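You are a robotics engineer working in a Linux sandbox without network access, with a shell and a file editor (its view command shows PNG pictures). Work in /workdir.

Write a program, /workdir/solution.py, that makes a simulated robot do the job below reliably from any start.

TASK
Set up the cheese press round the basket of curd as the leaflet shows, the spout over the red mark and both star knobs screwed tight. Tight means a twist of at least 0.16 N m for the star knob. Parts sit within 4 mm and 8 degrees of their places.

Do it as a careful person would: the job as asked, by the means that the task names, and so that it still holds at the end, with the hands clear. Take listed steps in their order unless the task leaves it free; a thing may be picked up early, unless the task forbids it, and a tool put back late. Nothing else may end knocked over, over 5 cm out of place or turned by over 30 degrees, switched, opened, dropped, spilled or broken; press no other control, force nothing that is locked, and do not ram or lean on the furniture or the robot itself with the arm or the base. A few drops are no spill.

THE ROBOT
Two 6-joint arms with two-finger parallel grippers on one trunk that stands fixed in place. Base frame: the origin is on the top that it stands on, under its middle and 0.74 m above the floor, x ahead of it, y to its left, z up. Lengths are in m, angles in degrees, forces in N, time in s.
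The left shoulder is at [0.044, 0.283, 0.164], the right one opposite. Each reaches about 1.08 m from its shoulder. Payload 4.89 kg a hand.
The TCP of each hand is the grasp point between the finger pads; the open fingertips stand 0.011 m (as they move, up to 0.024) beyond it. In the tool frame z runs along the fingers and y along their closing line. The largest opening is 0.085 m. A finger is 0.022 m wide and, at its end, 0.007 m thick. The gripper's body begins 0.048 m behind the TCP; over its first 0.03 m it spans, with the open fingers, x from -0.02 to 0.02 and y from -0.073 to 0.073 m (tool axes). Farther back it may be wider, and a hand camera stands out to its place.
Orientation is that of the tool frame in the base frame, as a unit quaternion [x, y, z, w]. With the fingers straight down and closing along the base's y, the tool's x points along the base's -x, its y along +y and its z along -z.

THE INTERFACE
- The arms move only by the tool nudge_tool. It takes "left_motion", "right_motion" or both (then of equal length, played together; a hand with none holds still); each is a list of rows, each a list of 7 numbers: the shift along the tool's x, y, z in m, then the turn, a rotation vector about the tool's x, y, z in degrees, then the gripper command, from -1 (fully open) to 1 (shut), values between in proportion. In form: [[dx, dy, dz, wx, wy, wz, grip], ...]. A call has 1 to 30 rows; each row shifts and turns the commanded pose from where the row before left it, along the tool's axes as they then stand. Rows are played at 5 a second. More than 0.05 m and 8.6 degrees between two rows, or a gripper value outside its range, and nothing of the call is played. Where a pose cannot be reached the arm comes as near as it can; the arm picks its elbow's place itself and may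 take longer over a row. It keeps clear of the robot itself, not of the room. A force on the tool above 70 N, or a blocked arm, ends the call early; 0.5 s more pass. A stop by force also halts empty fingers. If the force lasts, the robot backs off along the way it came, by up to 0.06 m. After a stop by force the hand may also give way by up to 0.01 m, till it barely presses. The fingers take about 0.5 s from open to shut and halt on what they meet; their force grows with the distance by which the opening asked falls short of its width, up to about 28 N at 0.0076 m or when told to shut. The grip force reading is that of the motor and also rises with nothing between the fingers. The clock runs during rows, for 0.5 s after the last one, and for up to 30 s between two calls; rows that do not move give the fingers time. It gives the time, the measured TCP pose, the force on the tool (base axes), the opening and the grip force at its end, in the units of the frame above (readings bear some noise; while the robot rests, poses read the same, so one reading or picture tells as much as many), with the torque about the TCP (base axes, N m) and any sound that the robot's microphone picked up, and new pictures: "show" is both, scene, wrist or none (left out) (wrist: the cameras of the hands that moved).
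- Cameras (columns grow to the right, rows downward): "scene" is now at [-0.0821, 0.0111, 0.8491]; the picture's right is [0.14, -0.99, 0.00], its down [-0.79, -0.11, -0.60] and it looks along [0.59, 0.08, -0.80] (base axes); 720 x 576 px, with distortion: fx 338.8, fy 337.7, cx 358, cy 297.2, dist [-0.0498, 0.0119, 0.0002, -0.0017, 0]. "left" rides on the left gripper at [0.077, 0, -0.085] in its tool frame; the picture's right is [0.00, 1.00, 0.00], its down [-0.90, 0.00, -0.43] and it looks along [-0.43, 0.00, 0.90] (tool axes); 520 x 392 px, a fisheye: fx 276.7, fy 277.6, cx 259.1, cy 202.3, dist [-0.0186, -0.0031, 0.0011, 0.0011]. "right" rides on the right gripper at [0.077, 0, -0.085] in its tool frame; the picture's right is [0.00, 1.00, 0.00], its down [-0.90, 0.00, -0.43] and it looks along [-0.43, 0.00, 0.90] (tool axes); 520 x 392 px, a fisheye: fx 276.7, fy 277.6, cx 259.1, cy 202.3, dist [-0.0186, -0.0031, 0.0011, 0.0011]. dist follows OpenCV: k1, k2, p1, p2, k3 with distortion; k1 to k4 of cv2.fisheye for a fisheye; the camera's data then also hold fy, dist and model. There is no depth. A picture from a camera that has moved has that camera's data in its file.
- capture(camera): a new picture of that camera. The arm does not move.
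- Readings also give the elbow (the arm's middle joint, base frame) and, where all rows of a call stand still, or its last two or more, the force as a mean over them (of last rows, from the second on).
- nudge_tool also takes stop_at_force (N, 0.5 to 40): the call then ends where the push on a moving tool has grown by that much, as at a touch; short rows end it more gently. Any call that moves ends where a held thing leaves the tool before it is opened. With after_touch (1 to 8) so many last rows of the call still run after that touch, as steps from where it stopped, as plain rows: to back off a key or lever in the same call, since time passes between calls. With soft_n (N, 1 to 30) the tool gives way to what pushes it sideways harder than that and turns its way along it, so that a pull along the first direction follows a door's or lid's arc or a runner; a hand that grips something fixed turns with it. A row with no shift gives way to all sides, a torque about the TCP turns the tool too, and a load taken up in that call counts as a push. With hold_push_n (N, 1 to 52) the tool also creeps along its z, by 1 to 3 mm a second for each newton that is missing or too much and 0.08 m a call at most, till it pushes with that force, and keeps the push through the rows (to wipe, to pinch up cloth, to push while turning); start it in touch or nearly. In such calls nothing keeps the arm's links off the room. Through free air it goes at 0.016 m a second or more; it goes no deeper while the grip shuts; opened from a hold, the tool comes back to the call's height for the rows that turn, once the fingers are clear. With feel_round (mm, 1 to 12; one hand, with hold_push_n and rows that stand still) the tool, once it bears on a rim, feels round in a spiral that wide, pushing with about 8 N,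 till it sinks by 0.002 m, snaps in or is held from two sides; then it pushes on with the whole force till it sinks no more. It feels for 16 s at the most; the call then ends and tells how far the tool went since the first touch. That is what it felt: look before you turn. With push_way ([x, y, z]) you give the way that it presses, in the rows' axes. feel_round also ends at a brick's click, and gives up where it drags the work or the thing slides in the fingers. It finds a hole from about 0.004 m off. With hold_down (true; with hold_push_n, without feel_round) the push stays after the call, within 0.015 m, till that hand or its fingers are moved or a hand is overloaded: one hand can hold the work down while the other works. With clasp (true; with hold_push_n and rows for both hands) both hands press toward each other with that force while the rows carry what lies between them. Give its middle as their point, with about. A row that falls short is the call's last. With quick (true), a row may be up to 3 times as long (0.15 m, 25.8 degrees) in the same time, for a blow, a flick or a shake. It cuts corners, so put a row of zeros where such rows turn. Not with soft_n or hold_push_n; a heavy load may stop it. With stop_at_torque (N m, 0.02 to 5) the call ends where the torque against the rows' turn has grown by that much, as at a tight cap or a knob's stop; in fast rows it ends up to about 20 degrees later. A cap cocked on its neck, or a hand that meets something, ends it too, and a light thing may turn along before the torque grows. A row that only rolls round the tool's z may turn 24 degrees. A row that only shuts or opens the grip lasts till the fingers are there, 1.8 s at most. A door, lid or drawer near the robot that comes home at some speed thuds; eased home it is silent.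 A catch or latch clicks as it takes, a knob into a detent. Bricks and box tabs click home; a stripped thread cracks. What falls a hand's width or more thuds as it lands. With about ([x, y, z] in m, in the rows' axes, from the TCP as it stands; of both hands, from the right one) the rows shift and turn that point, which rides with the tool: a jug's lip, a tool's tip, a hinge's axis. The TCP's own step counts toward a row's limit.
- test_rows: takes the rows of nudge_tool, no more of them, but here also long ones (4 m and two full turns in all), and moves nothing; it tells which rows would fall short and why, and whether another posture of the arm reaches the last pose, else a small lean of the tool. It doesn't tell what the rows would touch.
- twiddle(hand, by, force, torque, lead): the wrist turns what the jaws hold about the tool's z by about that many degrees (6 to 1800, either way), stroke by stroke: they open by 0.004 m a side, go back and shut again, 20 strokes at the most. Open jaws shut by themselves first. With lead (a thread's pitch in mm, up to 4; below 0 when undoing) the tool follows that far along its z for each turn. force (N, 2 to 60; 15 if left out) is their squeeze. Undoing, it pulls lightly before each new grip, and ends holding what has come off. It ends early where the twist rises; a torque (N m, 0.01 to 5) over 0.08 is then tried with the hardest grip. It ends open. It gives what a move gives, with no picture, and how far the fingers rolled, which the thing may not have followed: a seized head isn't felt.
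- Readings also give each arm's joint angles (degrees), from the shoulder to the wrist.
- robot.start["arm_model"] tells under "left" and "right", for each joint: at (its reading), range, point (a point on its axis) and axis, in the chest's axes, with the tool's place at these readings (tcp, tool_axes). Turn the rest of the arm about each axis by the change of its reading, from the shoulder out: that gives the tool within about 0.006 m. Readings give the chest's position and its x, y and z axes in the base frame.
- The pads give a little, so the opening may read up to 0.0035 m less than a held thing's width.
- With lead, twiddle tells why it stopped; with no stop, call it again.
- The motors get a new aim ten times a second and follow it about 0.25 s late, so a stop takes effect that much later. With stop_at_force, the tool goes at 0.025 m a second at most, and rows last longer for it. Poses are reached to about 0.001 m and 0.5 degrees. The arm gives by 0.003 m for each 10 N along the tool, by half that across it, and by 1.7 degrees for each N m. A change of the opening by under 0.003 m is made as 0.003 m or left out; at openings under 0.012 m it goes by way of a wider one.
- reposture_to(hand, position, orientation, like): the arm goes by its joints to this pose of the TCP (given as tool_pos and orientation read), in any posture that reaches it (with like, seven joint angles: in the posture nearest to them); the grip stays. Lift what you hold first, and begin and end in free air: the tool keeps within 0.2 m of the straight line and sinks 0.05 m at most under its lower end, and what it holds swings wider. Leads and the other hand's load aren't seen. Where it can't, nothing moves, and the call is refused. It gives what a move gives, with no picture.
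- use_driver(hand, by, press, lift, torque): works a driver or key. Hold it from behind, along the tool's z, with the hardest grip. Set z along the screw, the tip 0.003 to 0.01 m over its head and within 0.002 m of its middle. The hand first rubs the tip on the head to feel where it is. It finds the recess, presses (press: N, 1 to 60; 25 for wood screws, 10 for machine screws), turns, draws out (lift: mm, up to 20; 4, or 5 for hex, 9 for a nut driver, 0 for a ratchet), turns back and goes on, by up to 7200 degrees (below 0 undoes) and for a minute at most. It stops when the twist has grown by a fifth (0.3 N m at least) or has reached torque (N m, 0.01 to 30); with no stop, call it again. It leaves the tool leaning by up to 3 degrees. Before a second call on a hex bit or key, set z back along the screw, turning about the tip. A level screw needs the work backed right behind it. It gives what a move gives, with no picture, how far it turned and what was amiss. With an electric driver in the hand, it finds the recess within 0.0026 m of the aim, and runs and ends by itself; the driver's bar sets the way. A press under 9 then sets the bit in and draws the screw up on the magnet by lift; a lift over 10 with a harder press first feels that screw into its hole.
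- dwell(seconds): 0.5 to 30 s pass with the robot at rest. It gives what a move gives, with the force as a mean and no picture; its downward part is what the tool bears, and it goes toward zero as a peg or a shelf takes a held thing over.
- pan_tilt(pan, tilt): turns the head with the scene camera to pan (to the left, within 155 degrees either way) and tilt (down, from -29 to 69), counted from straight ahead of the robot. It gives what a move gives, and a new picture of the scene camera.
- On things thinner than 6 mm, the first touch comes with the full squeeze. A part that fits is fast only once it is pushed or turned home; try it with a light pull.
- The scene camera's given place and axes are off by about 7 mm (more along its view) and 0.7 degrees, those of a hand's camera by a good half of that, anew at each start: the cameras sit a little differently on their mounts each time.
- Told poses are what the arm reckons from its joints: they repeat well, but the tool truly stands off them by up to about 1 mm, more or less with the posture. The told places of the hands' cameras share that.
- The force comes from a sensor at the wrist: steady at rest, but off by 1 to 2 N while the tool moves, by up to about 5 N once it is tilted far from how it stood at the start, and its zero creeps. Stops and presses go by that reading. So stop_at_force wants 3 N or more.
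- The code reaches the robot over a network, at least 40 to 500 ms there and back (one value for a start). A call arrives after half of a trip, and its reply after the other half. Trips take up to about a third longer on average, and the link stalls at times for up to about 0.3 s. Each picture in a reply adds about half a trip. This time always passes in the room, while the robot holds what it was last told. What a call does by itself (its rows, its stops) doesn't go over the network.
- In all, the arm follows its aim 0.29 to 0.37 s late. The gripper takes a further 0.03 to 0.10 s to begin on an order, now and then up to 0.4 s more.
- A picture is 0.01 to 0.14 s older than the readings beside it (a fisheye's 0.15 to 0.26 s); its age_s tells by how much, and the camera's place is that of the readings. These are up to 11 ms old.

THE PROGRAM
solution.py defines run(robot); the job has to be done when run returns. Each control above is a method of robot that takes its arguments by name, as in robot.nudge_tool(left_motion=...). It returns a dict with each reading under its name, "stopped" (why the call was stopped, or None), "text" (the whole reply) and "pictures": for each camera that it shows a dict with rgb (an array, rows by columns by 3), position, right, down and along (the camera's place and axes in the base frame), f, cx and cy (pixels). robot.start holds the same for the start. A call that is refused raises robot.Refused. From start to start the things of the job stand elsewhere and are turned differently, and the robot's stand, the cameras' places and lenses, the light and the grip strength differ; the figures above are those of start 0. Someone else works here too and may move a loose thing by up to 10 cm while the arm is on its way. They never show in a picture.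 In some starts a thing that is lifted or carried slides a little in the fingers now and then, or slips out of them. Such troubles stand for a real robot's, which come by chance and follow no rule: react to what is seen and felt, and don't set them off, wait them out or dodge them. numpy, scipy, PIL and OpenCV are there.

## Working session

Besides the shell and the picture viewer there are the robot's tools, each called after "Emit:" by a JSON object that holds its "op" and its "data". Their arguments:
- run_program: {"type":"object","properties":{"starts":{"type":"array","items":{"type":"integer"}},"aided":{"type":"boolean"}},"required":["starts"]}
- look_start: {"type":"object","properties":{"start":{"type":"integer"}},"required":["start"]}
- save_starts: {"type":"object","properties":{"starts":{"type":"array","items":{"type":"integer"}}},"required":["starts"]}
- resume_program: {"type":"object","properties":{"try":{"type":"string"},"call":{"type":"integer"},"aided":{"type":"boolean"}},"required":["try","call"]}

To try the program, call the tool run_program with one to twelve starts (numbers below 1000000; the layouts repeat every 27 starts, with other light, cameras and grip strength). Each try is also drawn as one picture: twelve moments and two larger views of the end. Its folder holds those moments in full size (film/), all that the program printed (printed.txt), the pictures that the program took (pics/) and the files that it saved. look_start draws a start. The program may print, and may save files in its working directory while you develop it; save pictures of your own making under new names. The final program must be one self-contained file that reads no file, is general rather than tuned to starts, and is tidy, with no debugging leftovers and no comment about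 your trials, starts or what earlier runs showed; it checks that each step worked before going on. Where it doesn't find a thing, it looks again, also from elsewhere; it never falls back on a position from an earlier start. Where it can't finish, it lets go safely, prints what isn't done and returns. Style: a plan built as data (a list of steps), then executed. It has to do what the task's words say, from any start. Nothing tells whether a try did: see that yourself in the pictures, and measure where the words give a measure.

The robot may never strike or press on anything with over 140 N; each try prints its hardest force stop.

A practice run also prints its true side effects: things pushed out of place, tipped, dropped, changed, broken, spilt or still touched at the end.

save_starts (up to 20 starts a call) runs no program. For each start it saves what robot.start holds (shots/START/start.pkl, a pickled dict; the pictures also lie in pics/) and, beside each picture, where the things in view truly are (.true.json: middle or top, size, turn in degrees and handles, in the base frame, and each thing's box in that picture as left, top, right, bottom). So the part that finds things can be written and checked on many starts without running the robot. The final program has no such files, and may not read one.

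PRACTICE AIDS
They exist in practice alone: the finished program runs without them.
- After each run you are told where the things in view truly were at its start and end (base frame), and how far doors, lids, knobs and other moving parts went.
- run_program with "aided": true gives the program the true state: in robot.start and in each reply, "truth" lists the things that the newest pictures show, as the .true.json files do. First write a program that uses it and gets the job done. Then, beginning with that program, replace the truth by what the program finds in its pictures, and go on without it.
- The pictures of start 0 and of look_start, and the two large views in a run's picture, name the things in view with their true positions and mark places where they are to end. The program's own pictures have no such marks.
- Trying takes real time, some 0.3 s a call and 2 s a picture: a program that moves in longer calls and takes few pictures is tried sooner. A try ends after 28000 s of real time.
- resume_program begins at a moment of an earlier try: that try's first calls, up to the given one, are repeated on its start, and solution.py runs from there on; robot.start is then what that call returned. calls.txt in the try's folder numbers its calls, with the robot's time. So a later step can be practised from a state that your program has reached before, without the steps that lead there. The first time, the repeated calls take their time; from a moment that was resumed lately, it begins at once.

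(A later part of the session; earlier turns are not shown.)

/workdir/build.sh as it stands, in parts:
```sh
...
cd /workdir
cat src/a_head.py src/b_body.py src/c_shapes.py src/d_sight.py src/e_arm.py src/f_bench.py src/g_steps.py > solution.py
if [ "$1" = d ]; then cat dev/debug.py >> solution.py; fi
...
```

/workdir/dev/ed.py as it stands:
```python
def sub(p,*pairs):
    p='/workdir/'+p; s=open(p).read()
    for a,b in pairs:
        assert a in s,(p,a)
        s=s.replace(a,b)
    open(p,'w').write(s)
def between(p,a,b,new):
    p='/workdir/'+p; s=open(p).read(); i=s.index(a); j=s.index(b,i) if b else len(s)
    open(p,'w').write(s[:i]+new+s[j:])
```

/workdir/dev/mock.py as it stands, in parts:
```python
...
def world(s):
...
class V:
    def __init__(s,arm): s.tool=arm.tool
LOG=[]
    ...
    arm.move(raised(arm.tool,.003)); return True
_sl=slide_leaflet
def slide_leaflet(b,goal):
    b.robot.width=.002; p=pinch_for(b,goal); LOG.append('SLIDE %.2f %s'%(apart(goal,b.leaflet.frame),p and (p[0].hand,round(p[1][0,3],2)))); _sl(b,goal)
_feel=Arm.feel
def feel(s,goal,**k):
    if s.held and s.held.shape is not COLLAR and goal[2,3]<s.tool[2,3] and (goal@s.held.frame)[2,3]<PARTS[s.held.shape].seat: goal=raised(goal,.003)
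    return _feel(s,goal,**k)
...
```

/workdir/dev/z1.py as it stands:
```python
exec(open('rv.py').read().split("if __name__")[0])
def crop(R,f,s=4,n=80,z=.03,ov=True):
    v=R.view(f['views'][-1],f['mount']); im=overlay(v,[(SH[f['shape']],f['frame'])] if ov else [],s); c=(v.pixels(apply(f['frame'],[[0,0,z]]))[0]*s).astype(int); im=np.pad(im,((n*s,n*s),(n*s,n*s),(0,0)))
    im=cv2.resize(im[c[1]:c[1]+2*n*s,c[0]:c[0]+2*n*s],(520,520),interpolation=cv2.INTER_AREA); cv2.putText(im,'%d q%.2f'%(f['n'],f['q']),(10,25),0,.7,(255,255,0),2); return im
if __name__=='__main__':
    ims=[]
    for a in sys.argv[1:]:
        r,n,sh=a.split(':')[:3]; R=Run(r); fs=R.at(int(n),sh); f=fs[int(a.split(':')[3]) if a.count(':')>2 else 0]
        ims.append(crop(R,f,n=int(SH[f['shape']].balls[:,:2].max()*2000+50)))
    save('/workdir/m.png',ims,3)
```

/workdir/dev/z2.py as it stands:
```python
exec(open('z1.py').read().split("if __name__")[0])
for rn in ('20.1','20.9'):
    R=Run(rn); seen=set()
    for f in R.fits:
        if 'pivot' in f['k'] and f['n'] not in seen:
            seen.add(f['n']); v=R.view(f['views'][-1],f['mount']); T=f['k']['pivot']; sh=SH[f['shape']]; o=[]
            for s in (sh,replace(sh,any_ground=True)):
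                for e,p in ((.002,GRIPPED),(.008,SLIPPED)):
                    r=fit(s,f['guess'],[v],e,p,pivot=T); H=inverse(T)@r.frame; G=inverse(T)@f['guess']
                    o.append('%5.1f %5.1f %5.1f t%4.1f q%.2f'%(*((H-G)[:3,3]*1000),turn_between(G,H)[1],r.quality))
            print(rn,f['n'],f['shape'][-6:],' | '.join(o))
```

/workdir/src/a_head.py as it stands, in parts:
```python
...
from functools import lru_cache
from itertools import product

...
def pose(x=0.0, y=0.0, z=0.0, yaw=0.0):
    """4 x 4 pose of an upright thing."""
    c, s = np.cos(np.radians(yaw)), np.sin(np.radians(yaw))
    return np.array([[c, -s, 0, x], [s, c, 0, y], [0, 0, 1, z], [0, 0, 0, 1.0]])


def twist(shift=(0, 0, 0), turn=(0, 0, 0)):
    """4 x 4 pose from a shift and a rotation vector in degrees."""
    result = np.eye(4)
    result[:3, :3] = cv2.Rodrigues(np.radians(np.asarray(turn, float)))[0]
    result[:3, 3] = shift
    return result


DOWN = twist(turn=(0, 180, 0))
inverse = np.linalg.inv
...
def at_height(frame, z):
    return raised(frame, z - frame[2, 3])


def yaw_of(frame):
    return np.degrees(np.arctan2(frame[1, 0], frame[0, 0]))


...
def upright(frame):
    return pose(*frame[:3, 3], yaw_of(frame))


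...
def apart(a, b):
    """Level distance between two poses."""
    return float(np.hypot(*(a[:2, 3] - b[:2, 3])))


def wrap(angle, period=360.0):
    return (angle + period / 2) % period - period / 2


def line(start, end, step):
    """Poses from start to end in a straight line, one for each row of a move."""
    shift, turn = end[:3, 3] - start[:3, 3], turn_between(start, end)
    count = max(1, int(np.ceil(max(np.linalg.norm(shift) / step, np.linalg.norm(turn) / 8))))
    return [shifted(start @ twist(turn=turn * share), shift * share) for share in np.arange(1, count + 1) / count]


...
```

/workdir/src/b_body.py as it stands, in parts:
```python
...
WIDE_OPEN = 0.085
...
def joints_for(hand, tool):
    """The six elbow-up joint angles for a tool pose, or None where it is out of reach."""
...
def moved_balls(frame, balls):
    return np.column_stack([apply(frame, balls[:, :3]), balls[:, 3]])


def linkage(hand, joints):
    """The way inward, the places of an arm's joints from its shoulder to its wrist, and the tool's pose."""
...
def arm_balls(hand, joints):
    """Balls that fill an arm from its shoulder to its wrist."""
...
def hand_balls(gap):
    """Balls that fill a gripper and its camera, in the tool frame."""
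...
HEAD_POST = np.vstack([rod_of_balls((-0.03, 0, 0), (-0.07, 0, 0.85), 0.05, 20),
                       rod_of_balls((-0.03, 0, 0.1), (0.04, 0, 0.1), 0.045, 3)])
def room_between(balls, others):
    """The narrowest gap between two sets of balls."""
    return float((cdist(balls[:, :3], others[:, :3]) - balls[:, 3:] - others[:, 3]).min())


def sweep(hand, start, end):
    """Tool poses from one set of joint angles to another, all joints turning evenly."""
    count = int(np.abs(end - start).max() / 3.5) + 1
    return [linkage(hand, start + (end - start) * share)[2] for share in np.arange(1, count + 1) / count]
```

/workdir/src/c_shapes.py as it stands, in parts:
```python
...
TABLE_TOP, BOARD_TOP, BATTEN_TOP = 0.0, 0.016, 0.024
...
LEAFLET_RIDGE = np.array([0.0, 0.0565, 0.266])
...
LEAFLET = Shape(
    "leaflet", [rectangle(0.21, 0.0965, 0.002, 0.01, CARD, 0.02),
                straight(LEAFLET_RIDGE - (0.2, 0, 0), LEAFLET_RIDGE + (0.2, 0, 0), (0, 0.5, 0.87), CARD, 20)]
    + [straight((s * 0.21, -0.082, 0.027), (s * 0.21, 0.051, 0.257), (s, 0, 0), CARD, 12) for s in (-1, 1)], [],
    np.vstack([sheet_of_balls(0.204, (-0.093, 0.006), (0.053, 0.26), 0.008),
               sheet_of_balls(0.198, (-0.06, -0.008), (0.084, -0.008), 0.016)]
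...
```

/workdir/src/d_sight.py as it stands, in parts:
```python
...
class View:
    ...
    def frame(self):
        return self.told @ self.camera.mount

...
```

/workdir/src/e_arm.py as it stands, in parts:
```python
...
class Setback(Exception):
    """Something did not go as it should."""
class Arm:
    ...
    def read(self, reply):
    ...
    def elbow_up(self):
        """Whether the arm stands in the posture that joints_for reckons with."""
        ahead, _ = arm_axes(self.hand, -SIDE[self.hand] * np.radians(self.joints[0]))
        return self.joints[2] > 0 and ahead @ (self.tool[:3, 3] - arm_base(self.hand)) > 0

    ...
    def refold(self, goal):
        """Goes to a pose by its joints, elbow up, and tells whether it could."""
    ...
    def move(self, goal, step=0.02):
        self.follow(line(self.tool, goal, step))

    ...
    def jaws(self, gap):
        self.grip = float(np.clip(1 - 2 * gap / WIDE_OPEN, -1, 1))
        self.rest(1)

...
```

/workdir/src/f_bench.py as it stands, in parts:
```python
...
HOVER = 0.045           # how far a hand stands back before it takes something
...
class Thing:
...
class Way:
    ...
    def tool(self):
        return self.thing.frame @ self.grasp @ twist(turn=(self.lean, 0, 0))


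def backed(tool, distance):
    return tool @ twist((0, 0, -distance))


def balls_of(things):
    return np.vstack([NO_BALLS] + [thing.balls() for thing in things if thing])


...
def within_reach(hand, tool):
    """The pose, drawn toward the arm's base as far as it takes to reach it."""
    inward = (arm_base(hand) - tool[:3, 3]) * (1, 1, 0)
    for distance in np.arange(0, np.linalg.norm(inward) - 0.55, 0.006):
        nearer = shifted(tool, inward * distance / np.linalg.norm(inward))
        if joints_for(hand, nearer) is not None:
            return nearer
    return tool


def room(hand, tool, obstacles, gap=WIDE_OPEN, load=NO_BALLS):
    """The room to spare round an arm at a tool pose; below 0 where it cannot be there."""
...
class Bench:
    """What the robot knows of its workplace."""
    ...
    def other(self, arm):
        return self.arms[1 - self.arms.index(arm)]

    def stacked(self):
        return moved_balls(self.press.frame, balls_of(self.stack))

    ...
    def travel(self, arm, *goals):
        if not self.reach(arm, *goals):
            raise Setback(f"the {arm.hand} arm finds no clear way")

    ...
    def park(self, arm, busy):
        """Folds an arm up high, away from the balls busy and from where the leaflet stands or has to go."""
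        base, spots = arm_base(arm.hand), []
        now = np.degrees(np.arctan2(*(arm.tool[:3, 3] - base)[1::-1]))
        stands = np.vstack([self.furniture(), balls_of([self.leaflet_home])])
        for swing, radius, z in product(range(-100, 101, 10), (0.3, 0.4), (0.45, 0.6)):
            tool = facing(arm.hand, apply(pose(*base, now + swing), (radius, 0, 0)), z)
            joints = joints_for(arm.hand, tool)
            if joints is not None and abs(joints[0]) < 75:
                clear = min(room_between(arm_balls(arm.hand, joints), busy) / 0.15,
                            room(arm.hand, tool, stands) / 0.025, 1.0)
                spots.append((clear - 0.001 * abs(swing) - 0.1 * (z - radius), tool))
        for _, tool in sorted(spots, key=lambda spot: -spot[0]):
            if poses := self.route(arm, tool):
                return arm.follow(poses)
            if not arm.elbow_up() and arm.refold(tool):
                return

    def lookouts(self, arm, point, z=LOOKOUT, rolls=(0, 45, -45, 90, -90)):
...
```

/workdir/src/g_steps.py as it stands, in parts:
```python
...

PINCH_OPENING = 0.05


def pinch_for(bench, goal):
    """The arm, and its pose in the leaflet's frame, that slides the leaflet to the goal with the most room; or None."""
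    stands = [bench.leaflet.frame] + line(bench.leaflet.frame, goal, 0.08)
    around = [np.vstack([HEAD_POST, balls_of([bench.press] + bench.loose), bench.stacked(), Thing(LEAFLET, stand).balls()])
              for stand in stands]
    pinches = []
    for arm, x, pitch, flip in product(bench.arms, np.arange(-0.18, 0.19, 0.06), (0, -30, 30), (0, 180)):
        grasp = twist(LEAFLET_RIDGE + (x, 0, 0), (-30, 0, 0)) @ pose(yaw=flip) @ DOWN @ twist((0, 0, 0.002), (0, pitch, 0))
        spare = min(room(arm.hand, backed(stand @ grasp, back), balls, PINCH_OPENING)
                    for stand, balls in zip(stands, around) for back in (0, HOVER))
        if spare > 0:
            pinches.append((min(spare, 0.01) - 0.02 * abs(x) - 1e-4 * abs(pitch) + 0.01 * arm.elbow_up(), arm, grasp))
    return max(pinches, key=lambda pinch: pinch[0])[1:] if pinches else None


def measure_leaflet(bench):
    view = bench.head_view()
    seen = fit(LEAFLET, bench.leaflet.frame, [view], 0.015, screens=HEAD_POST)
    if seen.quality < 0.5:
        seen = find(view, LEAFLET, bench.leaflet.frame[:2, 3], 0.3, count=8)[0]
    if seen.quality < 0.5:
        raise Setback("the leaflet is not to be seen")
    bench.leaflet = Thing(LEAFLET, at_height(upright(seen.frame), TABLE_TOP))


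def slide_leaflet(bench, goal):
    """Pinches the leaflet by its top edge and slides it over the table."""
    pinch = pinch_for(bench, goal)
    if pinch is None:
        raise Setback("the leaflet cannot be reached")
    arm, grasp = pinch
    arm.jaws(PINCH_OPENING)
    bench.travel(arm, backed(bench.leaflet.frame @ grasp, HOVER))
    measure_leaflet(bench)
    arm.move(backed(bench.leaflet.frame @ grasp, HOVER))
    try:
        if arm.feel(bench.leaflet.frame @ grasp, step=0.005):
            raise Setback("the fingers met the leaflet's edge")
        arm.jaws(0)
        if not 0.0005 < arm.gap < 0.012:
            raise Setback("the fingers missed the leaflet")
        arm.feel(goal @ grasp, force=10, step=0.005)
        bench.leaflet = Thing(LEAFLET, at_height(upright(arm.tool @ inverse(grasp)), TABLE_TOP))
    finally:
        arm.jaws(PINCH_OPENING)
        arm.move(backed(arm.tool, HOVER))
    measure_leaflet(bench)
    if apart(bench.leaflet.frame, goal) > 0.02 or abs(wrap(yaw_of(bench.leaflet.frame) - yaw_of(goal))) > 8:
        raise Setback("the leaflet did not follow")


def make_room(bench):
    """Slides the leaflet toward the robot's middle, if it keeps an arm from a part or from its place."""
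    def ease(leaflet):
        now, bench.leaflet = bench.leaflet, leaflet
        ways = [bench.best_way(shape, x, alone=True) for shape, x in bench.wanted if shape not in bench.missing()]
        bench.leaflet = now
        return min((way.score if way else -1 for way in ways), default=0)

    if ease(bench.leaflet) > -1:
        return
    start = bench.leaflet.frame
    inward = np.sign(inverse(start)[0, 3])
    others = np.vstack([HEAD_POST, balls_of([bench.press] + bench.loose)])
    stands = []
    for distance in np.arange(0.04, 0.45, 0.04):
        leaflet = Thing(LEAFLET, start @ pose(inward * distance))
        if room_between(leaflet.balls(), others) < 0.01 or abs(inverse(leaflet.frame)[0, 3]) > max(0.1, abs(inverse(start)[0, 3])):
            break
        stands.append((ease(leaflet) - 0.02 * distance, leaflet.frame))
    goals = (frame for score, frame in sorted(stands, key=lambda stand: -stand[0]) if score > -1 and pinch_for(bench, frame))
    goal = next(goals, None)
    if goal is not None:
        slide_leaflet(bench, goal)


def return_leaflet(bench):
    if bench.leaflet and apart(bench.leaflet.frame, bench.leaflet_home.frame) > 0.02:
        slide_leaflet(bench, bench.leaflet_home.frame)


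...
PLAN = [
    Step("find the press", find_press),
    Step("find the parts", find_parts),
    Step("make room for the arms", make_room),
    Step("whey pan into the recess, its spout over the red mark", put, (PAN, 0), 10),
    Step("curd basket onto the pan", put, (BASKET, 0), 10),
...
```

```bash
cd /workdir/dev && python3 - <<'E'
s=open('z2.py').read().replace("exec(open('z1.py').read().split(\"if __name__\")[0])","exec(open('rv.py').read().split(\"if __name__\")[0])")
open('z2.py','w').write(s)
E
python3 z2.py; cat v0.py; cat /workdir/runs/020_start1/printed.txt | cut -c1-220 | tail -120
```

```text
20.1 50 ey pan   1.1  -1.5   0.1 t-0.0 q0.75 |   0.8  -0.9   0.9 t-0.2 q0.86 |   1.1  -1.6   0.1 t-0.0 q0.78 |  -0.3   2.5   4.6 t 2.1 q0.88
20.1 54 ey pan  -1.0   0.1   0.1 t-0.0 q0.84 |  -1.0   0.3   0.4 t 0.1 q0.87 |  -1.0   0.1   0.1 t-0.0 q0.84 |  -3.2   1.6   3.9 t 2.9 q0.69
20.1 88 basket   0.0   1.9  -0.1 t-0.0 q0.65 |   1.8   1.6  -0.4 t 0.1 q0.61 |  -0.0   1.9  -0.1 t-0.0 q0.74 |   1.8   1.7  -0.3 t 0.2 q0.63
20.1 92 basket   0.8   0.1  -0.0 t-0.0 q0.95 |   0.6   0.1  -0.0 t-0.2 q0.95 |   0.8   0.2  -0.0 t-0.0 q0.87 |   0.7   0.1  -0.0 t-0.2 q0.87
20.1 113 g disc  -0.3   0.6  -0.0 t 0.0 q0.58 |   1.1  -0.3  -3.2 t 1.0 q0.58 |  -0.2   0.6  -0.0 t 0.0 q0.76 |   0.1   0.5  -0.7 t 0.5 q0.68
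20.1 116 g disc   0.8  -0.1  -0.0 t-0.0 q0.71 |   0.8   0.2  -1.2 t-1.3 q0.68 |   0.8  -0.1  -0.0 t-0.0 q0.71 |   0.8   0.1  -0.7 t-0.5 q0.76
20.1 136  block   0.7  -0.2  -0.1 t 0.0 q0.65 |   0.8   0.2  -1.0 t-0.4 q0.68 |   0.8  -0.2  -0.1 t 0.0 q0.90 |   1.1   0.2  -1.1 t-0.2 q0.94
20.1 139  block  -0.6   0.6  -0.0 t-0.0 q0.58 |  -1.6   0.8  -0.4 t-1.2 q0.65 |  -0.5   0.7  -0.1 t 0.0 q0.84 |  -0.3   1.0  -0.9 t-0.1 q0.94
20.9 35 ey pan   0.7  -1.1   0.1 t-0.0 q0.72 |   0.9  -0.8   1.3 t-1.1 q0.88 |   0.7  -1.1   0.0 t-0.0 q0.70 |   0.7   1.5   5.1 t 0.5 q0.82
20.9 39 ey pan  -0.8  -0.3   0.1 t-0.0 q0.84 |  -1.0   0.0   0.5 t 0.0 q0.87 |  -0.8  -0.3   0.1 t-0.0 q0.86 |  -1.9   2.9   4.0 t 2.1 q0.86
20.9 61 basket   0.3   1.9   0.0 t 0.0 q0.94 |   0.0   2.1   0.1 t-0.0 q0.94 |   0.3   1.9   0.0 t 0.0 q0.92 |   0.0   2.1   0.1 t 0.0 q0.90
20.9 65 basket  -0.7   0.0  -0.0 t-0.0 q0.93 |  -1.0   0.0   0.0 t-0.3 q0.95 |  -0.7   0.0  -0.0 t-0.0 q0.92 |  -1.0   0.0   0.0 t-0.3 q0.93
20.9 181 g disc  -0.3   0.5  -0.0 t-0.0 q0.66 |  -0.2   0.4  -0.4 t-0.8 q0.71 |  -0.1   0.2  -0.0 t 0.0 q0.68 |  -0.2   0.3  -0.6 t-0.6 q0.73
20.9 184 g disc   0.7  -0.3  -0.1 t-0.0 q0.64 |   1.0  -0.1  -1.4 t 0.1 q0.78 |   0.6  -0.3  -0.0 t-0.0 q0.74 |   0.6  -0.1  -0.6 t-0.7 q0.84
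20.9 205  block   4.6  -0.6   0.1 t 0.0 q0.46 |   0.2   0.3   4.2 t-0.8 q0.69 |   1.6  -0.1   0.0 t 0.0 q0.45 |   0.1   0.1   4.5 t-0.7 q0.93
20.9 208  block  -0.7   0.5   0.0 t 0.0 q0.61 |   1.2   1.6  -1.1 t 1.7 q0.76 |  -0.7   0.5  -0.0 t-0.0 q0.90 |  -0.3   0.3  -0.1 t 0.2 q0.90
20.9 214  block   0.5   0.2   0.0 t 0.0 q0.73 |   3.9   0.6  -1.7 t 2.3 q0.60 |   0.4   0.2   0.0 t-0.0 q0.70 |  -1.2  -1.0   1.3 t-1.4 q0.93
20.9 223  block  -0.2  -0.1   0.0 t 0.0 q0.70 |   2.5   0.3  -0.9 t 2.1 q0.57 |  -0.3  -0.2   0.1 t-0.0 q0.70 |  -2.0  -1.4   1.7 t-1.3 q0.93
20.9 232  block  -0.4   0.0   0.0 t 0.0 q0.69 |  -2.3  -0.8   1.3 t-1.4 q0.76 |  -0.4  -0.1   0.0 t 0.0 q0.69 |  -1.8  -1.2   1.1 t-1.3 q0.93
import sys,time,pickle
for f in ('a_head','b_body','c_shapes','d_sight'): exec(compile(open(f'/workdir/src/{f}.py').read(),f,'exec'))
from cam import truth,start,save
np.set_printoptions(legacy='1.25',precision=4,suppress=True,linewidth=160)
def tool_of(r,h):
    T=np.eye(4); T[:3,:3]=Rotation.from_quat(r[h+'_orientation']).as_matrix(); T[:3,3]=r[h+'_tool_pos']; return T
def body(r):
    b=[]
    for h in SIDE:
        T=tool_of(r,h); j=np.delete(r[h+'_joint angles'],2)
        b+=[arm_balls(h,j),moved_balls(T,hand_balls(round(r[h+'_finger_gap'],3)))]
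    return np.vstack(b)
def overlay(view,items,s=2,img=None):
    if img is None: img=cv2.resize(view.rgb.astype(np.uint8),None,fx=s,fy=s,interpolation=cv2.INTER_CUBIC)
    for shape,frame in items:
        pts,found,across,st,_=match_edges(view,shape,frame,2,NO_BALLS)
        if not len(pts): continue
        q=view.pixels(apply(frame,pts)); ok=(abs(((q-found)*across).sum(1))<1)&(st>.2)
        for p,o in zip((q+.5)*s-.5,ok): cv2.circle(img,tuple(int(v*16) for v in p),16,(0,255,0) if o else (255,0,255),-1,cv2.LINE_AA,4)
    return img
def desc(s): return '(%.4f,%.4f,%.4f,%.1f) q%.2f s%.2f'%(*s.frame[:3,3],yaw_of(s.frame),s.quality,s.shown)
[92 196]     fit curd basket 1 (0.4133,-0.0055,0.0577,y-24.5,t0.4) d [-0.7 -0.3  0. ] q0.95 s0.63  
[92 196]     fit curd basket 1 (0.4134,-0.0055,0.0577,y-24.4,t0.3) d [-0.6 -0.3  0. ] q0.95 s0.63  
[92 196]     fit press 2 (0.4146,-0.0062,-0.0002,y35.8,t0.0) d [-0.3  0.4 -0.2] q0.82 s0.54  
[93 197]       settle [-0.5  0.4  4.9] -> [-0.3 -0.2  0.3] [ 0.14 -0.07  0.24]
[94 200]    r nudge 13 {'stop_at_force': 4.0} [0.3907, 0.0273, 0.1203] F [1.0, -0.6, -1.9] Mz -0.01 gap 0.0048 TOUCH  
[95 202]    r nudge 1  [0.3907, 0.0273, 0.1203] F [0.5, -0.3, 0.7] Mz -0.01 gap 0.028   
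[96 205] > check_seat right  (-0.0004,0.0001,0.0310,y-60.0,t0.0)
[97 206]       T curd basket [0.415, -0.007, 0.076] 9.0 0 [0.031, 0.121]
[97 206]     fit press 1 (0.4146,-0.0063,0.0000,y35.7,t0.0) d [ 0.  -0.1  0. ] q0.91 s0.62  
[97 206]     fit curd basket 1 (0.4144,-0.0071,0.0312,y-25.0,t0.0) d [ 0.2 -0.7  0.2] q0.98 s0.97  
[97 206] > carry_out pressing disc into the basket
[97 206] > take right pressing disc (0.6411,0.1187,0.0650,y-149.9,t0.0) lean 0 spin 300 score 0.054
[98 207]    r nudge 1  [0.3902, 0.026, 0.2351] F [-0.6, -0.4, -0.1] Mz -0.02 gap 0.036   
[100 212]    loose collar(235,-142,16) collar(195,-84,16) disc(641,119,16) knob(498,237,16) knob(550,283,16) bar(683,268,24) block(576,194,16)
[100 212]     fit pressing disc 1 (0.6411,0.1187,0.0159,y0.9,t0.0) d [ 0.  -0.  -0.1] q0.96 s1.00  
[102 214]       T folded green t-shirt [0.904, 0.466, 0.052] 45.0 0 [0.042, 0.062]
[102 214]       T folded red t-shirt [0.899, 0.474, 0.01] 44.0 0 [-0.002, 0.022]
[102 214]       T folded grey t-shirt [0.903, 0.475, 0.031] 46.0 0 [0.018, 0.043]
[102 214]     fit pressing disc 2 (0.6414,0.1188,0.0153,y1.3,t0.0) d [ 0.3  0.  -0.6] q0.93 s0.97  
[103 216]       settle [ 0.4 -0.4 10.6] -> [ 0.2 -0.2  0.3] [ 0.16  0.28 -0.05]
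[104 217]       settle [ 0.2 -0.2  0.3] -> [-0.   0.8 -0.3] [ 0.09 -0.33 -0.05]
[105 218]       settle [-0.   0.8 -0.3] -> [ 0.2 -0.4 -0.5] [ 0.06 -0.22 -0.05]
[106 219]       settle [ 0.2 -0.4 -0.5] -> [-0.7 -0.3  0. ] [-0.17  0.19 -0.05]
[107 220]       settle [-0.7 -0.3  0. ] -> [ 0.3 -0.1  0.1] [-0.17  0.19 -0.05]
[108 223]    r nudge 9 {'stop_at_force': 4.0} [0.6416, 0.119, 0.0643] F [0.5, 0.0, 1.2] Mz 0.0 gap 0.036   
[109 224]     fit pressing disc 1 (0.6412,0.1187,0.0154,y1.2,t0.0) d [-0.2 -0.   0.1] q1.00 s0.75  
[110 226]    r nudge 1  [0.6415, 0.119, 0.0645] F [0.2, -1.0, 1.6] Mz 0.01 gap 0.0196   
[111 228] > insert right pressing disc (0.6412,0.1187,0.0644,y-148.8,t0.0) lean 0 spin 300 score 0.054 
[113 233]       T pressing disc [0.414, -0.006, 0.258] 105.0 0 [0.235, 0.281]
[113 233]     fit pressing disc 1 (0.4134,-0.0060,0.2342,y65.4,t0.2) d [-0.6  0.2  0. ] q0.58 s0.78  
[113 233]     fit pressing disc 1 (0.4144,-0.0073,0.2373,y65.4,t1.2) d [ 0.4 -1.1  3.2] q0.58 s0.79  
[113 233]     fit press 1 (0.4150,-0.0061,-0.0001,y35.7,t0.0) d [ 0.4  0.2 -0.1] q0.84 s0.79  
[115 241]    r nudge 18 {'stop_at_force': 6} [0.4146, -0.0076, 0.1774] F [-0.2, -0.9, 0.0] Mz 0.0 gap 0.0196   
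[116 242]       T pressing disc [0.415, -0.007, 0.152] 16.0 0 [0.129, 0.175]
[116 242]     fit pressing disc 1 (0.4137,-0.0072,0.1284,y-24.2,t0.1) d [-0.8 -0.2  0. ] q0.71 s0.78  
[116 242]     fit pressing disc 1 (0.4137,-0.0069,0.1295,y-24.1,t2.2) d [-0.8  0.2  1.2] q0.68 s0.77  
[116 242]     fit press 2 (0.4147,-0.0061,0.0000,y35.6,t0.0) d [-0.3  0.   0. ] q0.88 s0.68  
[117 243]       settle [-0.9 -0.3  3.4] -> [ 0.1 -0.2  0.2] [-0.   -0.    0.35]
[118 244]       settle [ 0.1 -0.2  0.2] -> [ 0.2  0.8 -0.1] [ 0.01 -0.11 -0.11]
[119 246]       settle [ 0.2  0.8 -0.1] -> [ 0.1 -0.1 -0.3] [ 0.01 -0.11 -0.11]
[120 251]    r nudge 24 {'stop_at_force': 4.0} [0.4151, -0.007, 0.1297] F [0.3, 0.4, 1.0] Mz -0.01 gap 0.0196 TOUCH  
[121 253]    r nudge 1  [0.4151, -0.007, 0.1296] F [0.2, 0.0, 0.7] Mz -0.01 gap 0.0364   
[122 255] > check_seat right  (-0.0006,-0.0005,0.0810,y-60.0,t0.0)
[123 256]       T pressing disc [0.415, -0.007, 0.104] 16.0 0 [0.081, 0.127]
[123 256]     fit press 1 (0.4147,-0.0060,0.0000,y35.7,t0.0) d [-0.1  0.1  0. ] q0.86 s0.66  
[123 256]     fit disc's peg 1 (0.4143,-0.0073,0.0810,y-24.3,t0.0) d [-0.2 -0.5  0. ] q1.00 s1.00  
[123 256] > carry_out pressing block over the disc's peg
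[123 256] > take right pressing block (0.5756,0.1939,0.0700,y-149.7,t0.0) lean 0 spin 330 score 0.055
[124 258]    r nudge 1  [0.4154, -0.0077, 0.2349] F [0.1, -0.5, 0.0] Mz -0.02 gap 0.0552   
[126 262]    loose collar(235,-142,16) collar(195,-84,16) knob(498,237,16) knob(550,283,16) bar(683,268,24) block(576,194,16)
[126 262]     fit pressing block 1 (0.5751,0.1938,0.0159,y0.7,t0.0) d [-0.5 -0.1 -0.1] q0.86 s1.00  
[128 265]     fit pressing block 2 (0.5755,0.1938,0.0145,y0.9,t0.0) d [ 0.4  0.1 -1.4] q0.89 s1.00  
[129 266]       settle [-0.2 -0.  11.6] -> [-0.3 -0.1 -0.2] [-0.21 -0.53 -0.06]
[130 268]       settle [-0.3 -0.1 -0.2] -> [-0.1 -0.  -0.2] [-0.06  0.22 -0.06]
[131 270]    r nudge 9 {'stop_at_force': 4.0} [0.5754, 0.1941, 0.0682] F [0.0, -0.2, 1.2] Mz 0.01 gap 0.0552   
[132 271]     fit pressing block 1 (0.5757,0.1938,0.0148,y0.5,t0.0) d [ 0.1 -0.1  0.3] q0.81 s1.00  
[133 274]    r nudge 1  [0.5754, 0.1941, 0.0683] F [-0.1, -1.0, 0.2] Mz -0.01 gap 0.0392   
[134 276] > insert right pressing block (0.5757,0.1938,0.0688,y-149.5,t0.0) lean 0 spin 330 score 0.055 
[136 281]       T pressing block [0.415, -0.007, 0.261] -43.0 0 [0.236, 0.286]
[136 281]     fit pressing block 1 (0.4142,-0.0065,0.2346,y-84.3,t0.3) d [-0.6  0.4  0.1] q0.65 s0.95  
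[136 281]     fit pressing block 1 (0.4145,-0.0061,0.2356,y-84.2,t1.3) d [-0.3  0.8  1. ] q0.69 s0.97  
[136 281]     fit press 1 (0.4148,-0.0056,0.0001,y35.8,t0.0) d [0.1 0.4 0.1] q0.85 s0.85  
[138 289]    r nudge 17 {'stop_at_force': 6} [0.4138, -0.0066, 0.1886] F [-0.2, -0.6, 0.1] Mz 0.0 gap 0.0392   
[139 290]       T pressing block [0.414, -0.006, 0.162] 48.0 1 [0.136, 0.187]
[139 290]     fit pressing block 1 (0.4135,-0.0063,0.1353,y6.0,t0.0) d [0.1 0.8 0. ] q0.58 s0.95  
[139 290]     fit pressing block 1 (0.4143,-0.0055,0.1356,y6.0,t1.5) d [0.8 1.6 0.4] q0.65 s0.95  
[139 290]     fit press 2 (0.4148,-0.0058,0.0000,y35.8,t0.0) d [ 0.  -0.2  0. ] q0.83 s0.76  
[140 292]       settle [-1.1  0.6  4.6] -> [0.3 0.4 0.3] [-0.28  0.14  0.03]
[141 293]       settle [0.3 0.4 0.3] -> [0.3 0.2 0.1] [-0.39  0.11 -0.11]
[142 294]       settle [0.3 0.2 0.1] -> [0.3 0.3 0. ] [ 0.37 -0.01  0.  ]
[143 295]       settle [0.3 0.3 0. ] -> [ 0.1 -0.9 -0.2] [ 0.37 -0.01  0.  ]
[144 296]       settle [ 0.1 -0.9 -0.2] -> [-0.   0.1 -0.4] [-0.39  0.11 -0.11]
[145 301]    r nudge 21 {'stop_at_force': 4.0} [0.4154, -0.0063, 0.1457] F [-0.7, -1.5, 4.3] Mz 0.0 gap 0.0392   
[146 302]    r nudge 1  [0.4154, -0.0064, 0.1438] F [1.1, -0.7, 0.8] Mz -0.01 gap 0.0548   
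[147 305] > check_seat right  (-0.0011,-0.0008,0.0930,y-30.0,t0.0)
[148 306]       T pressing block [0.415, -0.006, 0.118] 47.0 0 [0.093, 0.143]
[148 306]     fit press 1 (0.4149,-0.0061,-0.0001,y35.7,t0.0) d [ 0.1 -0.2 -0.1] q0.86 s0.94  
[148 306]     fit block's bore 1 (0.4137,-0.0071,0.0930,y5.8,t0.0) d [-0.8  0.3 -0. ] q1.00 s1.00  
[148 306] > carry_out cross bar over both rods
[148 306] > take right cross bar (0.6833,0.2681,0.0490,y131.1,t7.0) lean -7 spin 180 score 0.047
[149 307]    r nudge 1  [0.4153, -0.0065, 0.2349] F [0.0, -0.3, -0.5] Mz -0.03 gap 0.06   
[151 313]    loose collar(235,-142,16) collar(195,-84,16) knob(498,237,16) knob(550,283,16) bar(683,268,24)
[151 313]     fit cross bar 1 (0.6829,0.2685,0.0239,y131.1,t0.0) d [-0.4  0.4 -0.1] q1.00 s1.00  
[153 316]       T washing tub [0.704, 0.668, 0.03] 45.0 0 [0.0, 0.06]
Traceback (most recent call last):
  File "solution.py", line 1446, in run
    try: _run(_R(robot))
         ~~~~^^^^^^^^^^^
  File "solution.py", line 1363, in run
    if (undone and not step.always) or not carry_out(bench, step):
                                           ~~~~~~~~~^^^^^^^^^^^^^
  File "solution.py", line 1429, in carry_out
    return _co(bench,step)
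  File "solution.py", line 1421, in g
    return fn(*a,**k)
  File "solution.py", line 1352, in carry_out
    step.action(bench, *step.arguments)
    ~~~~~~~~~~~^^^^^^^^^^^^^^^^^^^^^^^^
  File "solution.py", line 1232, in put
    take(bench, way)
    ~~~~^^^^^^^^^^^^
  File "solution.py", line 1421, in g
    return fn(*a,**k)
  File "solution.py", line 1102, in take
    measure(bench, thing, views + [arm.look()], 0.006)
                                   ~~~~~~~~^^
  File "solution.py", line 652, in look
    self.rest(1, show="wrist")
    ~~~~~~~~~^^^^^^^^^^^^^^^^^
  File "solution.py", line 645, in rest
    return self.play([self.tool] * rows, **options)
           ~~~~~~~~~^^^^^^^^^^^^^^^^^^^^^^^^^^^^^^^
  File "solution.py", line 609, in play
    self.read(self.robot.nudge_tool(**{f"{self.hand}_motion": rows[first:first + 30]}, **options))
              ~~~~~~~~~~~~~~~~~~~~~^^^^^^^^^^^^^^^^^^^^^^^^^^^^^^^^^^^^^^^^^^^^^^^^^^^^^^^^^^^^^^
  File "solution.py", line 1412, in f
    key=(t['name'],tuple(t['centre']),t['tilt'])
                                      ~^^^^^^^^
KeyError: 'tilt'
[153 316] real 351 cpu 12
```

```bash
cd /workdir/dev && python3 - <<'E'
from ed import *
sub('src/f_bench.py',
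('''    """The pose, drawn toward the arm's base as far as it takes to reach it."""''','''    """The pose, drawn toward the arm's base as far as it takes to reach it with a bent elbow."""'''),
('''        if joints_for(hand, nearer) is not None:
            return nearer''','''        joints = joints_for(hand, nearer)
        if joints is not None and joints[2] > 22:
            return nearer'''),
('''            if not arm.elbow_up() and arm.refold(tool):
                return
''','''            if not arm.elbow_up() and self.may_refold(arm, tool) and arm.refold(tool):
                return

    def may_refold(self, arm, goal):
        """Whether an arm meets nothing while its joints turn evenly to the elbow-up posture for the goal."""
        obstacles = np.vstack([self.obstacles(), self.other(arm).balls()])
        return all(room_between(np.vstack([arm_balls(arm.hand, joints), moved_balls(linkage(arm.hand, joints)[2], hand_balls(WIDE_OPEN))]),
                                obstacles) > 0 for joints in np.linspace(arm.joints, joints_for(arm.hand, goal), 40))
'''))
between('src/g_steps.py','def pinch_for','def measure_leaflet','''def next_pull(bench, start, goal):
    """The arm, its pose in the leaflet's frame, and the stand nearest to the goal that one pull reaches; or None."""
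    stands = [start] + line(start, goal, 0.04)
    around = [np.vstack([HEAD_POST, balls_of([bench.press] + bench.loose), bench.stacked(), Thing(LEAFLET, stand).balls()])
              for stand in stands]
    pulls = []
    for arm, x, pitch, flip in product(bench.arms, (0, -0.09, 0.09, -0.18, 0.18), (0, -25, 25, -45, 45), (0, 180)):
        grasp = twist(LEAFLET_RIDGE + (x, 0, 0), (-30, 0, 0)) @ pose(yaw=flip) @ DOWN @ twist((0, 0, 0.002), (0, pitch, 0))
        spares = list(takewhile(lambda spare: spare > 0, (
            min(room(arm.hand, backed(stand @ grasp, back), balls, PINCH_OPENING) for back in (0, HOVER))
            for stand, balls in zip(stands, around))))
        if len(spares) > 1:
            ease = min(*spares, 0.01) - 0.02 * abs(x) - 1e-4 * abs(pitch) + 0.01 * arm.elbow_up()
            pulls.append((len(spares) + ease, arm, grasp, stands[len(spares) - 1]))
    return max(pulls, key=lambda pull: pull[0])[1:] if pulls else None


def can_slide(bench, start, goal):
    for _ in range(PULLS):
        pull = next_pull(bench, start, goal)
        if pull is None:
            break
        start = pull[2]
        if apart(start, goal) < 0.001:
            return True
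    return False


''')
between('src/g_steps.py','def slide_leaflet','def make_room','''def pull_leaflet(bench, arm, grasp, goal):
    """Pinches the leaflet by its top edge and slides it over the table."""
    arm.jaws(PINCH_OPENING)
    bench.travel(arm, backed(bench.leaflet.frame @ grasp, HOVER))
    measure_leaflet(bench)
    arm.move(backed(bench.leaflet.frame @ grasp, HOVER))
    try:
        if arm.feel(bench.leaflet.frame @ grasp, step=0.005):
            raise Setback("the fingers met the leaflet's edge")
        arm.jaws(0)
        if not 0.0005 < arm.gap < 0.012:
            raise Setback("the fingers missed the leaflet")
        arm.feel(goal @ grasp, force=10, step=0.005)
        bench.leaflet = Thing(LEAFLET, at_height(upright(arm.tool @ inverse(grasp)), TABLE_TOP))
    finally:
        arm.jaws(PINCH_OPENING)
        arm.move(backed(arm.tool, HOVER))
    measure_leaflet(bench)


def slide_leaflet(bench, goal):
    for pulls in range(PULLS + 2):
        if apart(bench.leaflet.frame, goal) < 0.02 and abs(wrap(yaw_of(bench.leaflet.frame) - yaw_of(goal))) < 8:
            return
        pull = pulls <= PULLS and next_pull(bench, bench.leaflet.frame, goal)
        if not pull:
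            raise Setback("the leaflet cannot be brought to where it should stand")
        pull_leaflet(bench, *pull)


''')
sub('src/g_steps.py',('PINCH_OPENING = 0.05\n','PINCH_OPENING = 0.05\nPULLS = 3       # in so many pulls at most the leaflet is slid from one stand to another\n'),
('''    goals = (frame for score, frame in sorted(stands, key=lambda stand: -stand[0]) if score > -1 and pinch_for(bench, frame))
''','''    goals = (frame for score, frame in sorted(stands, key=lambda stand: -stand[0])
             if score > -1 and can_slide(bench, start, frame) and can_slide(bench, frame, start))
'''),
('''    if bench.leaflet and apart(bench.leaflet.frame, bench.leaflet_home.frame) > 0.02:
''','''    if bench.leaflet:
'''))
sub('src/a_head.py',('import product','import product, takewhile'))
sub('dev/mock.py',('''_sl=slide_leaflet
def slide_leaflet(b,goal):
    b.robot.width=.002; p=pinch_for(b,goal); LOG.append('SLIDE %.2f %s'%(apart(goal,b.leaflet.frame),p and (p[0].hand,round(p[1][0,3],2)))); _sl(b,goal)''',
'''_sl=pull_leaflet
def pull_leaflet(b,arm,grasp,goal):
    b.robot.width=.002; LOG.append('SLIDE %.2f %s x%.2f p%.0f'%(apart(goal,b.leaflet.frame),arm.hand,grasp[0,3],np.degrees(np.arcsin(grasp[0,2])))); _sl(b,arm,grasp,goal)'''))
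E
python3 mock.py "[0,8,10,13]" > /tmp/m1.txt & python3 mock.py "[16,19,26,25]"; wait; cat /tmp/m1.txt
```

```text
16 4s rows 128 calls 11 parkl(42,0.60) cal6 cal1 look look look SLIDE 0.08 right x0.00 p25 !!!make room for the arms: the right arm finds no clear way
0 6s rows 160 calls 12 parkl(47,0.60) cal6 cal1 look look look SLIDE 0.16 left x-0.00 p45 parkr(46,0.45) !!!make room for the arms: the left arm finds no clear wayTraceback (most recent call last):
  File "/workdir/dev/mock.py", line 72, in <module>
    try: st.action(B,*st.arguments)
         ~~~~~~~~~^^^^^^^^^^^^^^^^^
  File "g_steps", line 340, in put
  File "g_steps", line 281, in insert
  File "g_steps", line 257, in sight_in
AttributeError: 'V' object has no attribute 'screens'
Traceback (most recent call last):
  File "/workdir/dev/mock.py", line 72, in <module>
    try: st.action(B,*st.arguments)
         ~~~~~~~~~^^^^^^^^^^^^^^^^^
  File "g_steps", line 340, in put
  File "g_steps", line 281, in insert
  File "g_steps", line 257, in sight_in
AttributeError: 'V' object has no attribute 'screens'
```

```bash
cd /workdir/dev && sed -i 's/def __init__(s,arm): s.tool=arm.tool/def __init__(s,arm): s.tool=arm.tool; s.screens=NO_BALLS/' mock.py && cat d1.py d2.py && cat > d3.py <<'E'
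exec(open('mock.py').read().split("if __name__")[0])
B=world(int(sys.argv[1]))
_tr=Bench.travel
def tr(s,arm,*goals):
    try: _tr(s,arm,*goals)
    except Setback:
        g=goals[0]; obs=np.vstack([s.obstacles(), s.other(arm).balls() + (0, 0, 0, 0.015)])
        print(arm.hand,'start',arm.tool[:3,3],arm.joints,'goal',g[:3,3],joints_for(arm.hand,g),'other',s.other(arm).joints)
        print('spare start',room(arm.hand,arm.tool,obs,arm.gap),'goal',room(arm.hand,g,obs,arm.gap),room(arm.hand,g,s.obstacles(),arm.gap),'leaflet',s.leaflet.frame[:2,3],yaw_of(s.leaflet.frame))
        for h in (0.26,0.31,.37,.45):
            rise, drop = (within_reach(arm.hand, at_height(end, max(h, end[2, 3]))) for end in (arm.tool, g))
            f,l=(joints_for(arm.hand, tool) for tool in (rise, drop))
            print(h,f,l)
            if f is None or l is None: continue
            for seg in (line(arm.tool,rise,.03),sweep(arm.hand,f,l),line(drop,g,.03)):
                print('   ',[int(1000*room(arm.hand,t,obs,arm.gap)) for t in seg])
        raise
Bench.travel=tr
for st in PLAN[:3]:
    try: st.action(B,*st.arguments)
    except Setback as e: print(e); break
print(LOG)
E
python3 d3.py 0; python3 d3.py 16
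```

```text
exec(open('mock.py').read().split("if __name__")[0])
def why(b,arm,tool):
    j=joints_for(arm.hand,tool)
    if j is None: return 'unreach'
    links=arm_balls(arm.hand,j); g=moved_balls(tool,hand_balls(.05))
    o={'post':HEAD_POST,'leaf':b.leaflet.balls(),'press':b.press.balls(),'other':b.other(arm).balls()+(0,0,0,.015),'self':links[:26]}
    return np.round(j), {k:(round(room_between(links,v),3),round(room_between(g,v),3)) for k,v in o.items()}
for s in (16,26):
    B=world(s)
    for st in PLAN[:2]: st.action(B)
    def slide_leaflet(b,goal):
        arm,grasp=pinch_for(b,goal); b.take_turn(arm); g=backed(b.leaflet.frame@grasp,HOVER); print(s,arm.hand,g[:3,3],g[:3,2]); print(why(b,arm,g)); print(why(b,arm,raised(g,.06))); print(why(b,arm,arm.tool))
    make_room(B)
B=world(25)
for st in PLAN[:2]: st.action(B)
start_=B.leaflet.frame; print(inverse(start_)[0,3])
for d in np.arange(.04,.5,.04):
    now=B.leaflet; L=B.leaflet=Thing(LEAFLET,start_@pose(d))
    ws=[B.best_way(sh,x,True) for sh,x in B.wanted]; B.leaflet=now
    p=pinch_for(B,L.frame)
    print('%.2f'%d,round(room_between(L.balls(),np.vstack([HEAD_POST,balls_of([B.press]+B.loose)])),3),[w and (w.arm.hand[0],round(w.score,3)) for w in ws],p and (p[0].hand,p[1][0,3]))
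exec(open('d1.py').read().split("for s in (16")[0])
B=world(25)
for st in PLAN[:2]: st.action(B)
goal=B.leaflet.frame@pose(.34)
stands=[B.leaflet.frame]+line(B.leaflet.frame,goal,.04)
for h in SIDE:
  for pitch in (-60,-45,-30,0,30,45,60):
    for x in (-.18,0,.18):
        grasp = twist(LEAFLET_RIDGE + (x, 0, 0), (-30, 0, 0)) @ DOWN @ twist((0, 0, 0.002), (0, pitch, 0))
        r=[max(min(room(h,backed(s@grasp@pose(yaw=f),b),np.vstack([HEAD_POST,Thing(LEAFLET,s).balls()]),.05) for b in (0,HOVER)) for f in (0,180)) for s in stands]
        print(h,pitch,x,np.round(np.array(r)*1000).astype(int))
left start [0.2171 0.0522 0.6   ] [47.2953 -2.9743 52.6684 49.6941 90.     -0.    ] goal [0.138  0.0771 0.2918] [ 72.4009   7.7403  92.8005  53.3197 115.6246  17.4213] other [ 45.6794 -27.1362  94.6726  67.5364  90.      -0.    ]
spare start 0.059016072987201275 goal -0.04866115531477798 0.017221985231311847 leaflet [0.202 0.122] 101.0
0.26 [47.2953 -2.9743 52.6684 49.6941 90.     -0.    ] [ 72.4009   7.7403  92.8005  53.3197 115.6246  17.4213]
    [59]
    [59, 46, 22, -5, -29, -49, -68, -87, -94, -80, -70, -48]
    [-48]
0.31 [47.2953 -2.9743 52.6684 49.6941 90.     -0.    ] [ 72.4009   7.3474  90.5585  50.6848 115.6246  17.4213]
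    [59]
    [59, 43, 17, -13, -37, -59, -81, -94, -81, -76, -53]
    [-48]
0.37 [47.2953 -2.9743 52.6684 49.6941 90.     -0.    ] [ 72.4009   6.8467  82.3314  41.957  115.6246  17.4213]
    [59]
    [59, 38, 6, -29, -56, -79, -84, -66, -62]
    [-59, -55, -48]
0.45 [47.2953 -2.9743 52.6684 49.6941 90.     -0.    ] [ 72.4009   8.1676  69.024   29.9705 115.6246  17.4213]
    [59]
    [59, 38, 6, -31, -62, -77, -67, -44]
    [-47, -55, -63, -59, -55, -48]
the left arm finds no clear way
['parkl(47,0.60)', 'cal6', 'cal1', 'look', 'look', 'look', 'SLIDE 0.16 left x-0.00 p45', 'parkr(46,0.45)']
right start [0.4549 0.3019 0.28  ] [51.949  51.0639 25.5268 76.5907 90.     -0.7015] goal [0.141  0.0229 0.2996] [ 68.6016 -20.5659 130.2896 146.5289 101.3981 -39.0008] other [41.5465 -2.9743 52.6684 49.6941 90.     -0.    ]
spare start 0.056410866632453684 goal 0.024259227297691775 0.024259227297691775 leaflet [0.214 0.051] 97.0
0.26 [51.949  51.0639 25.5268 76.5907 90.     -0.7015] [ 68.6016 -20.5659 130.2896 146.5289 101.3981 -39.0008]
    [56]
    [64, 51, 38, 24, 10, -2, -14, -24, -30, -43, -50, -46, -36, -22, -34, -39, -36, -25, -9, -3, -1, 5, 18, 34, 30, 22, 16, 15, 17, 24]
    [24]
0.31 [51.8091 49.7889 23.3626 73.1515 90.     -0.8414] [ 68.6016 -21.1535 129.0298 144.6815 101.3981 -39.0008]
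    [59, 55]
    [43, 31, 19, 7, -4, -17, -28, -38, -44, -56, -72, -60, -44, -30, -43, -56, -54, -45, -28, -11, -6, -2, 5, 18, 32, 38, 34, 28, 24, 24, 27]
    [24]
0.37 [51.3627 44.8366 23.1983 68.035  90.     -1.2877] [ 68.6016 -23.3636 121.2993 134.7409 101.3981 -39.0008]
    [58, 38, 19, 3]
    [-8, -21, -34, -46, -57, -63, -64, -75, -70, -56, -59, -57, -59, -71, -76, -77, -59, -39, -20, -15, -11, -2, 9, 23, 37, 32, 30, 30, 32]
    [31, 30, 24]
0.45 [50.5173 37.8209 22.8051 60.626  90.     -2.1332] [ 68.6016 -23.7777 109.8124 122.8399 101.3981 -39.0008]
    [55, 30, 8, -9, -26, -36, -39]
    [-52, -64, -70, -84, -97, -98, -94, -89, -79, -74, -67, -78, -84, -66, -47, -31, -29, -22, -18, -16, -5, 7, 21, 33, 35]
    [34, 33, 32, 31, 30, 24]
the right arm finds no clear way
['parkl(42,0.60)', 'cal6', 'cal1', 'look', 'look', 'look', 'SLIDE 0.08 right x0.00 p25']
```

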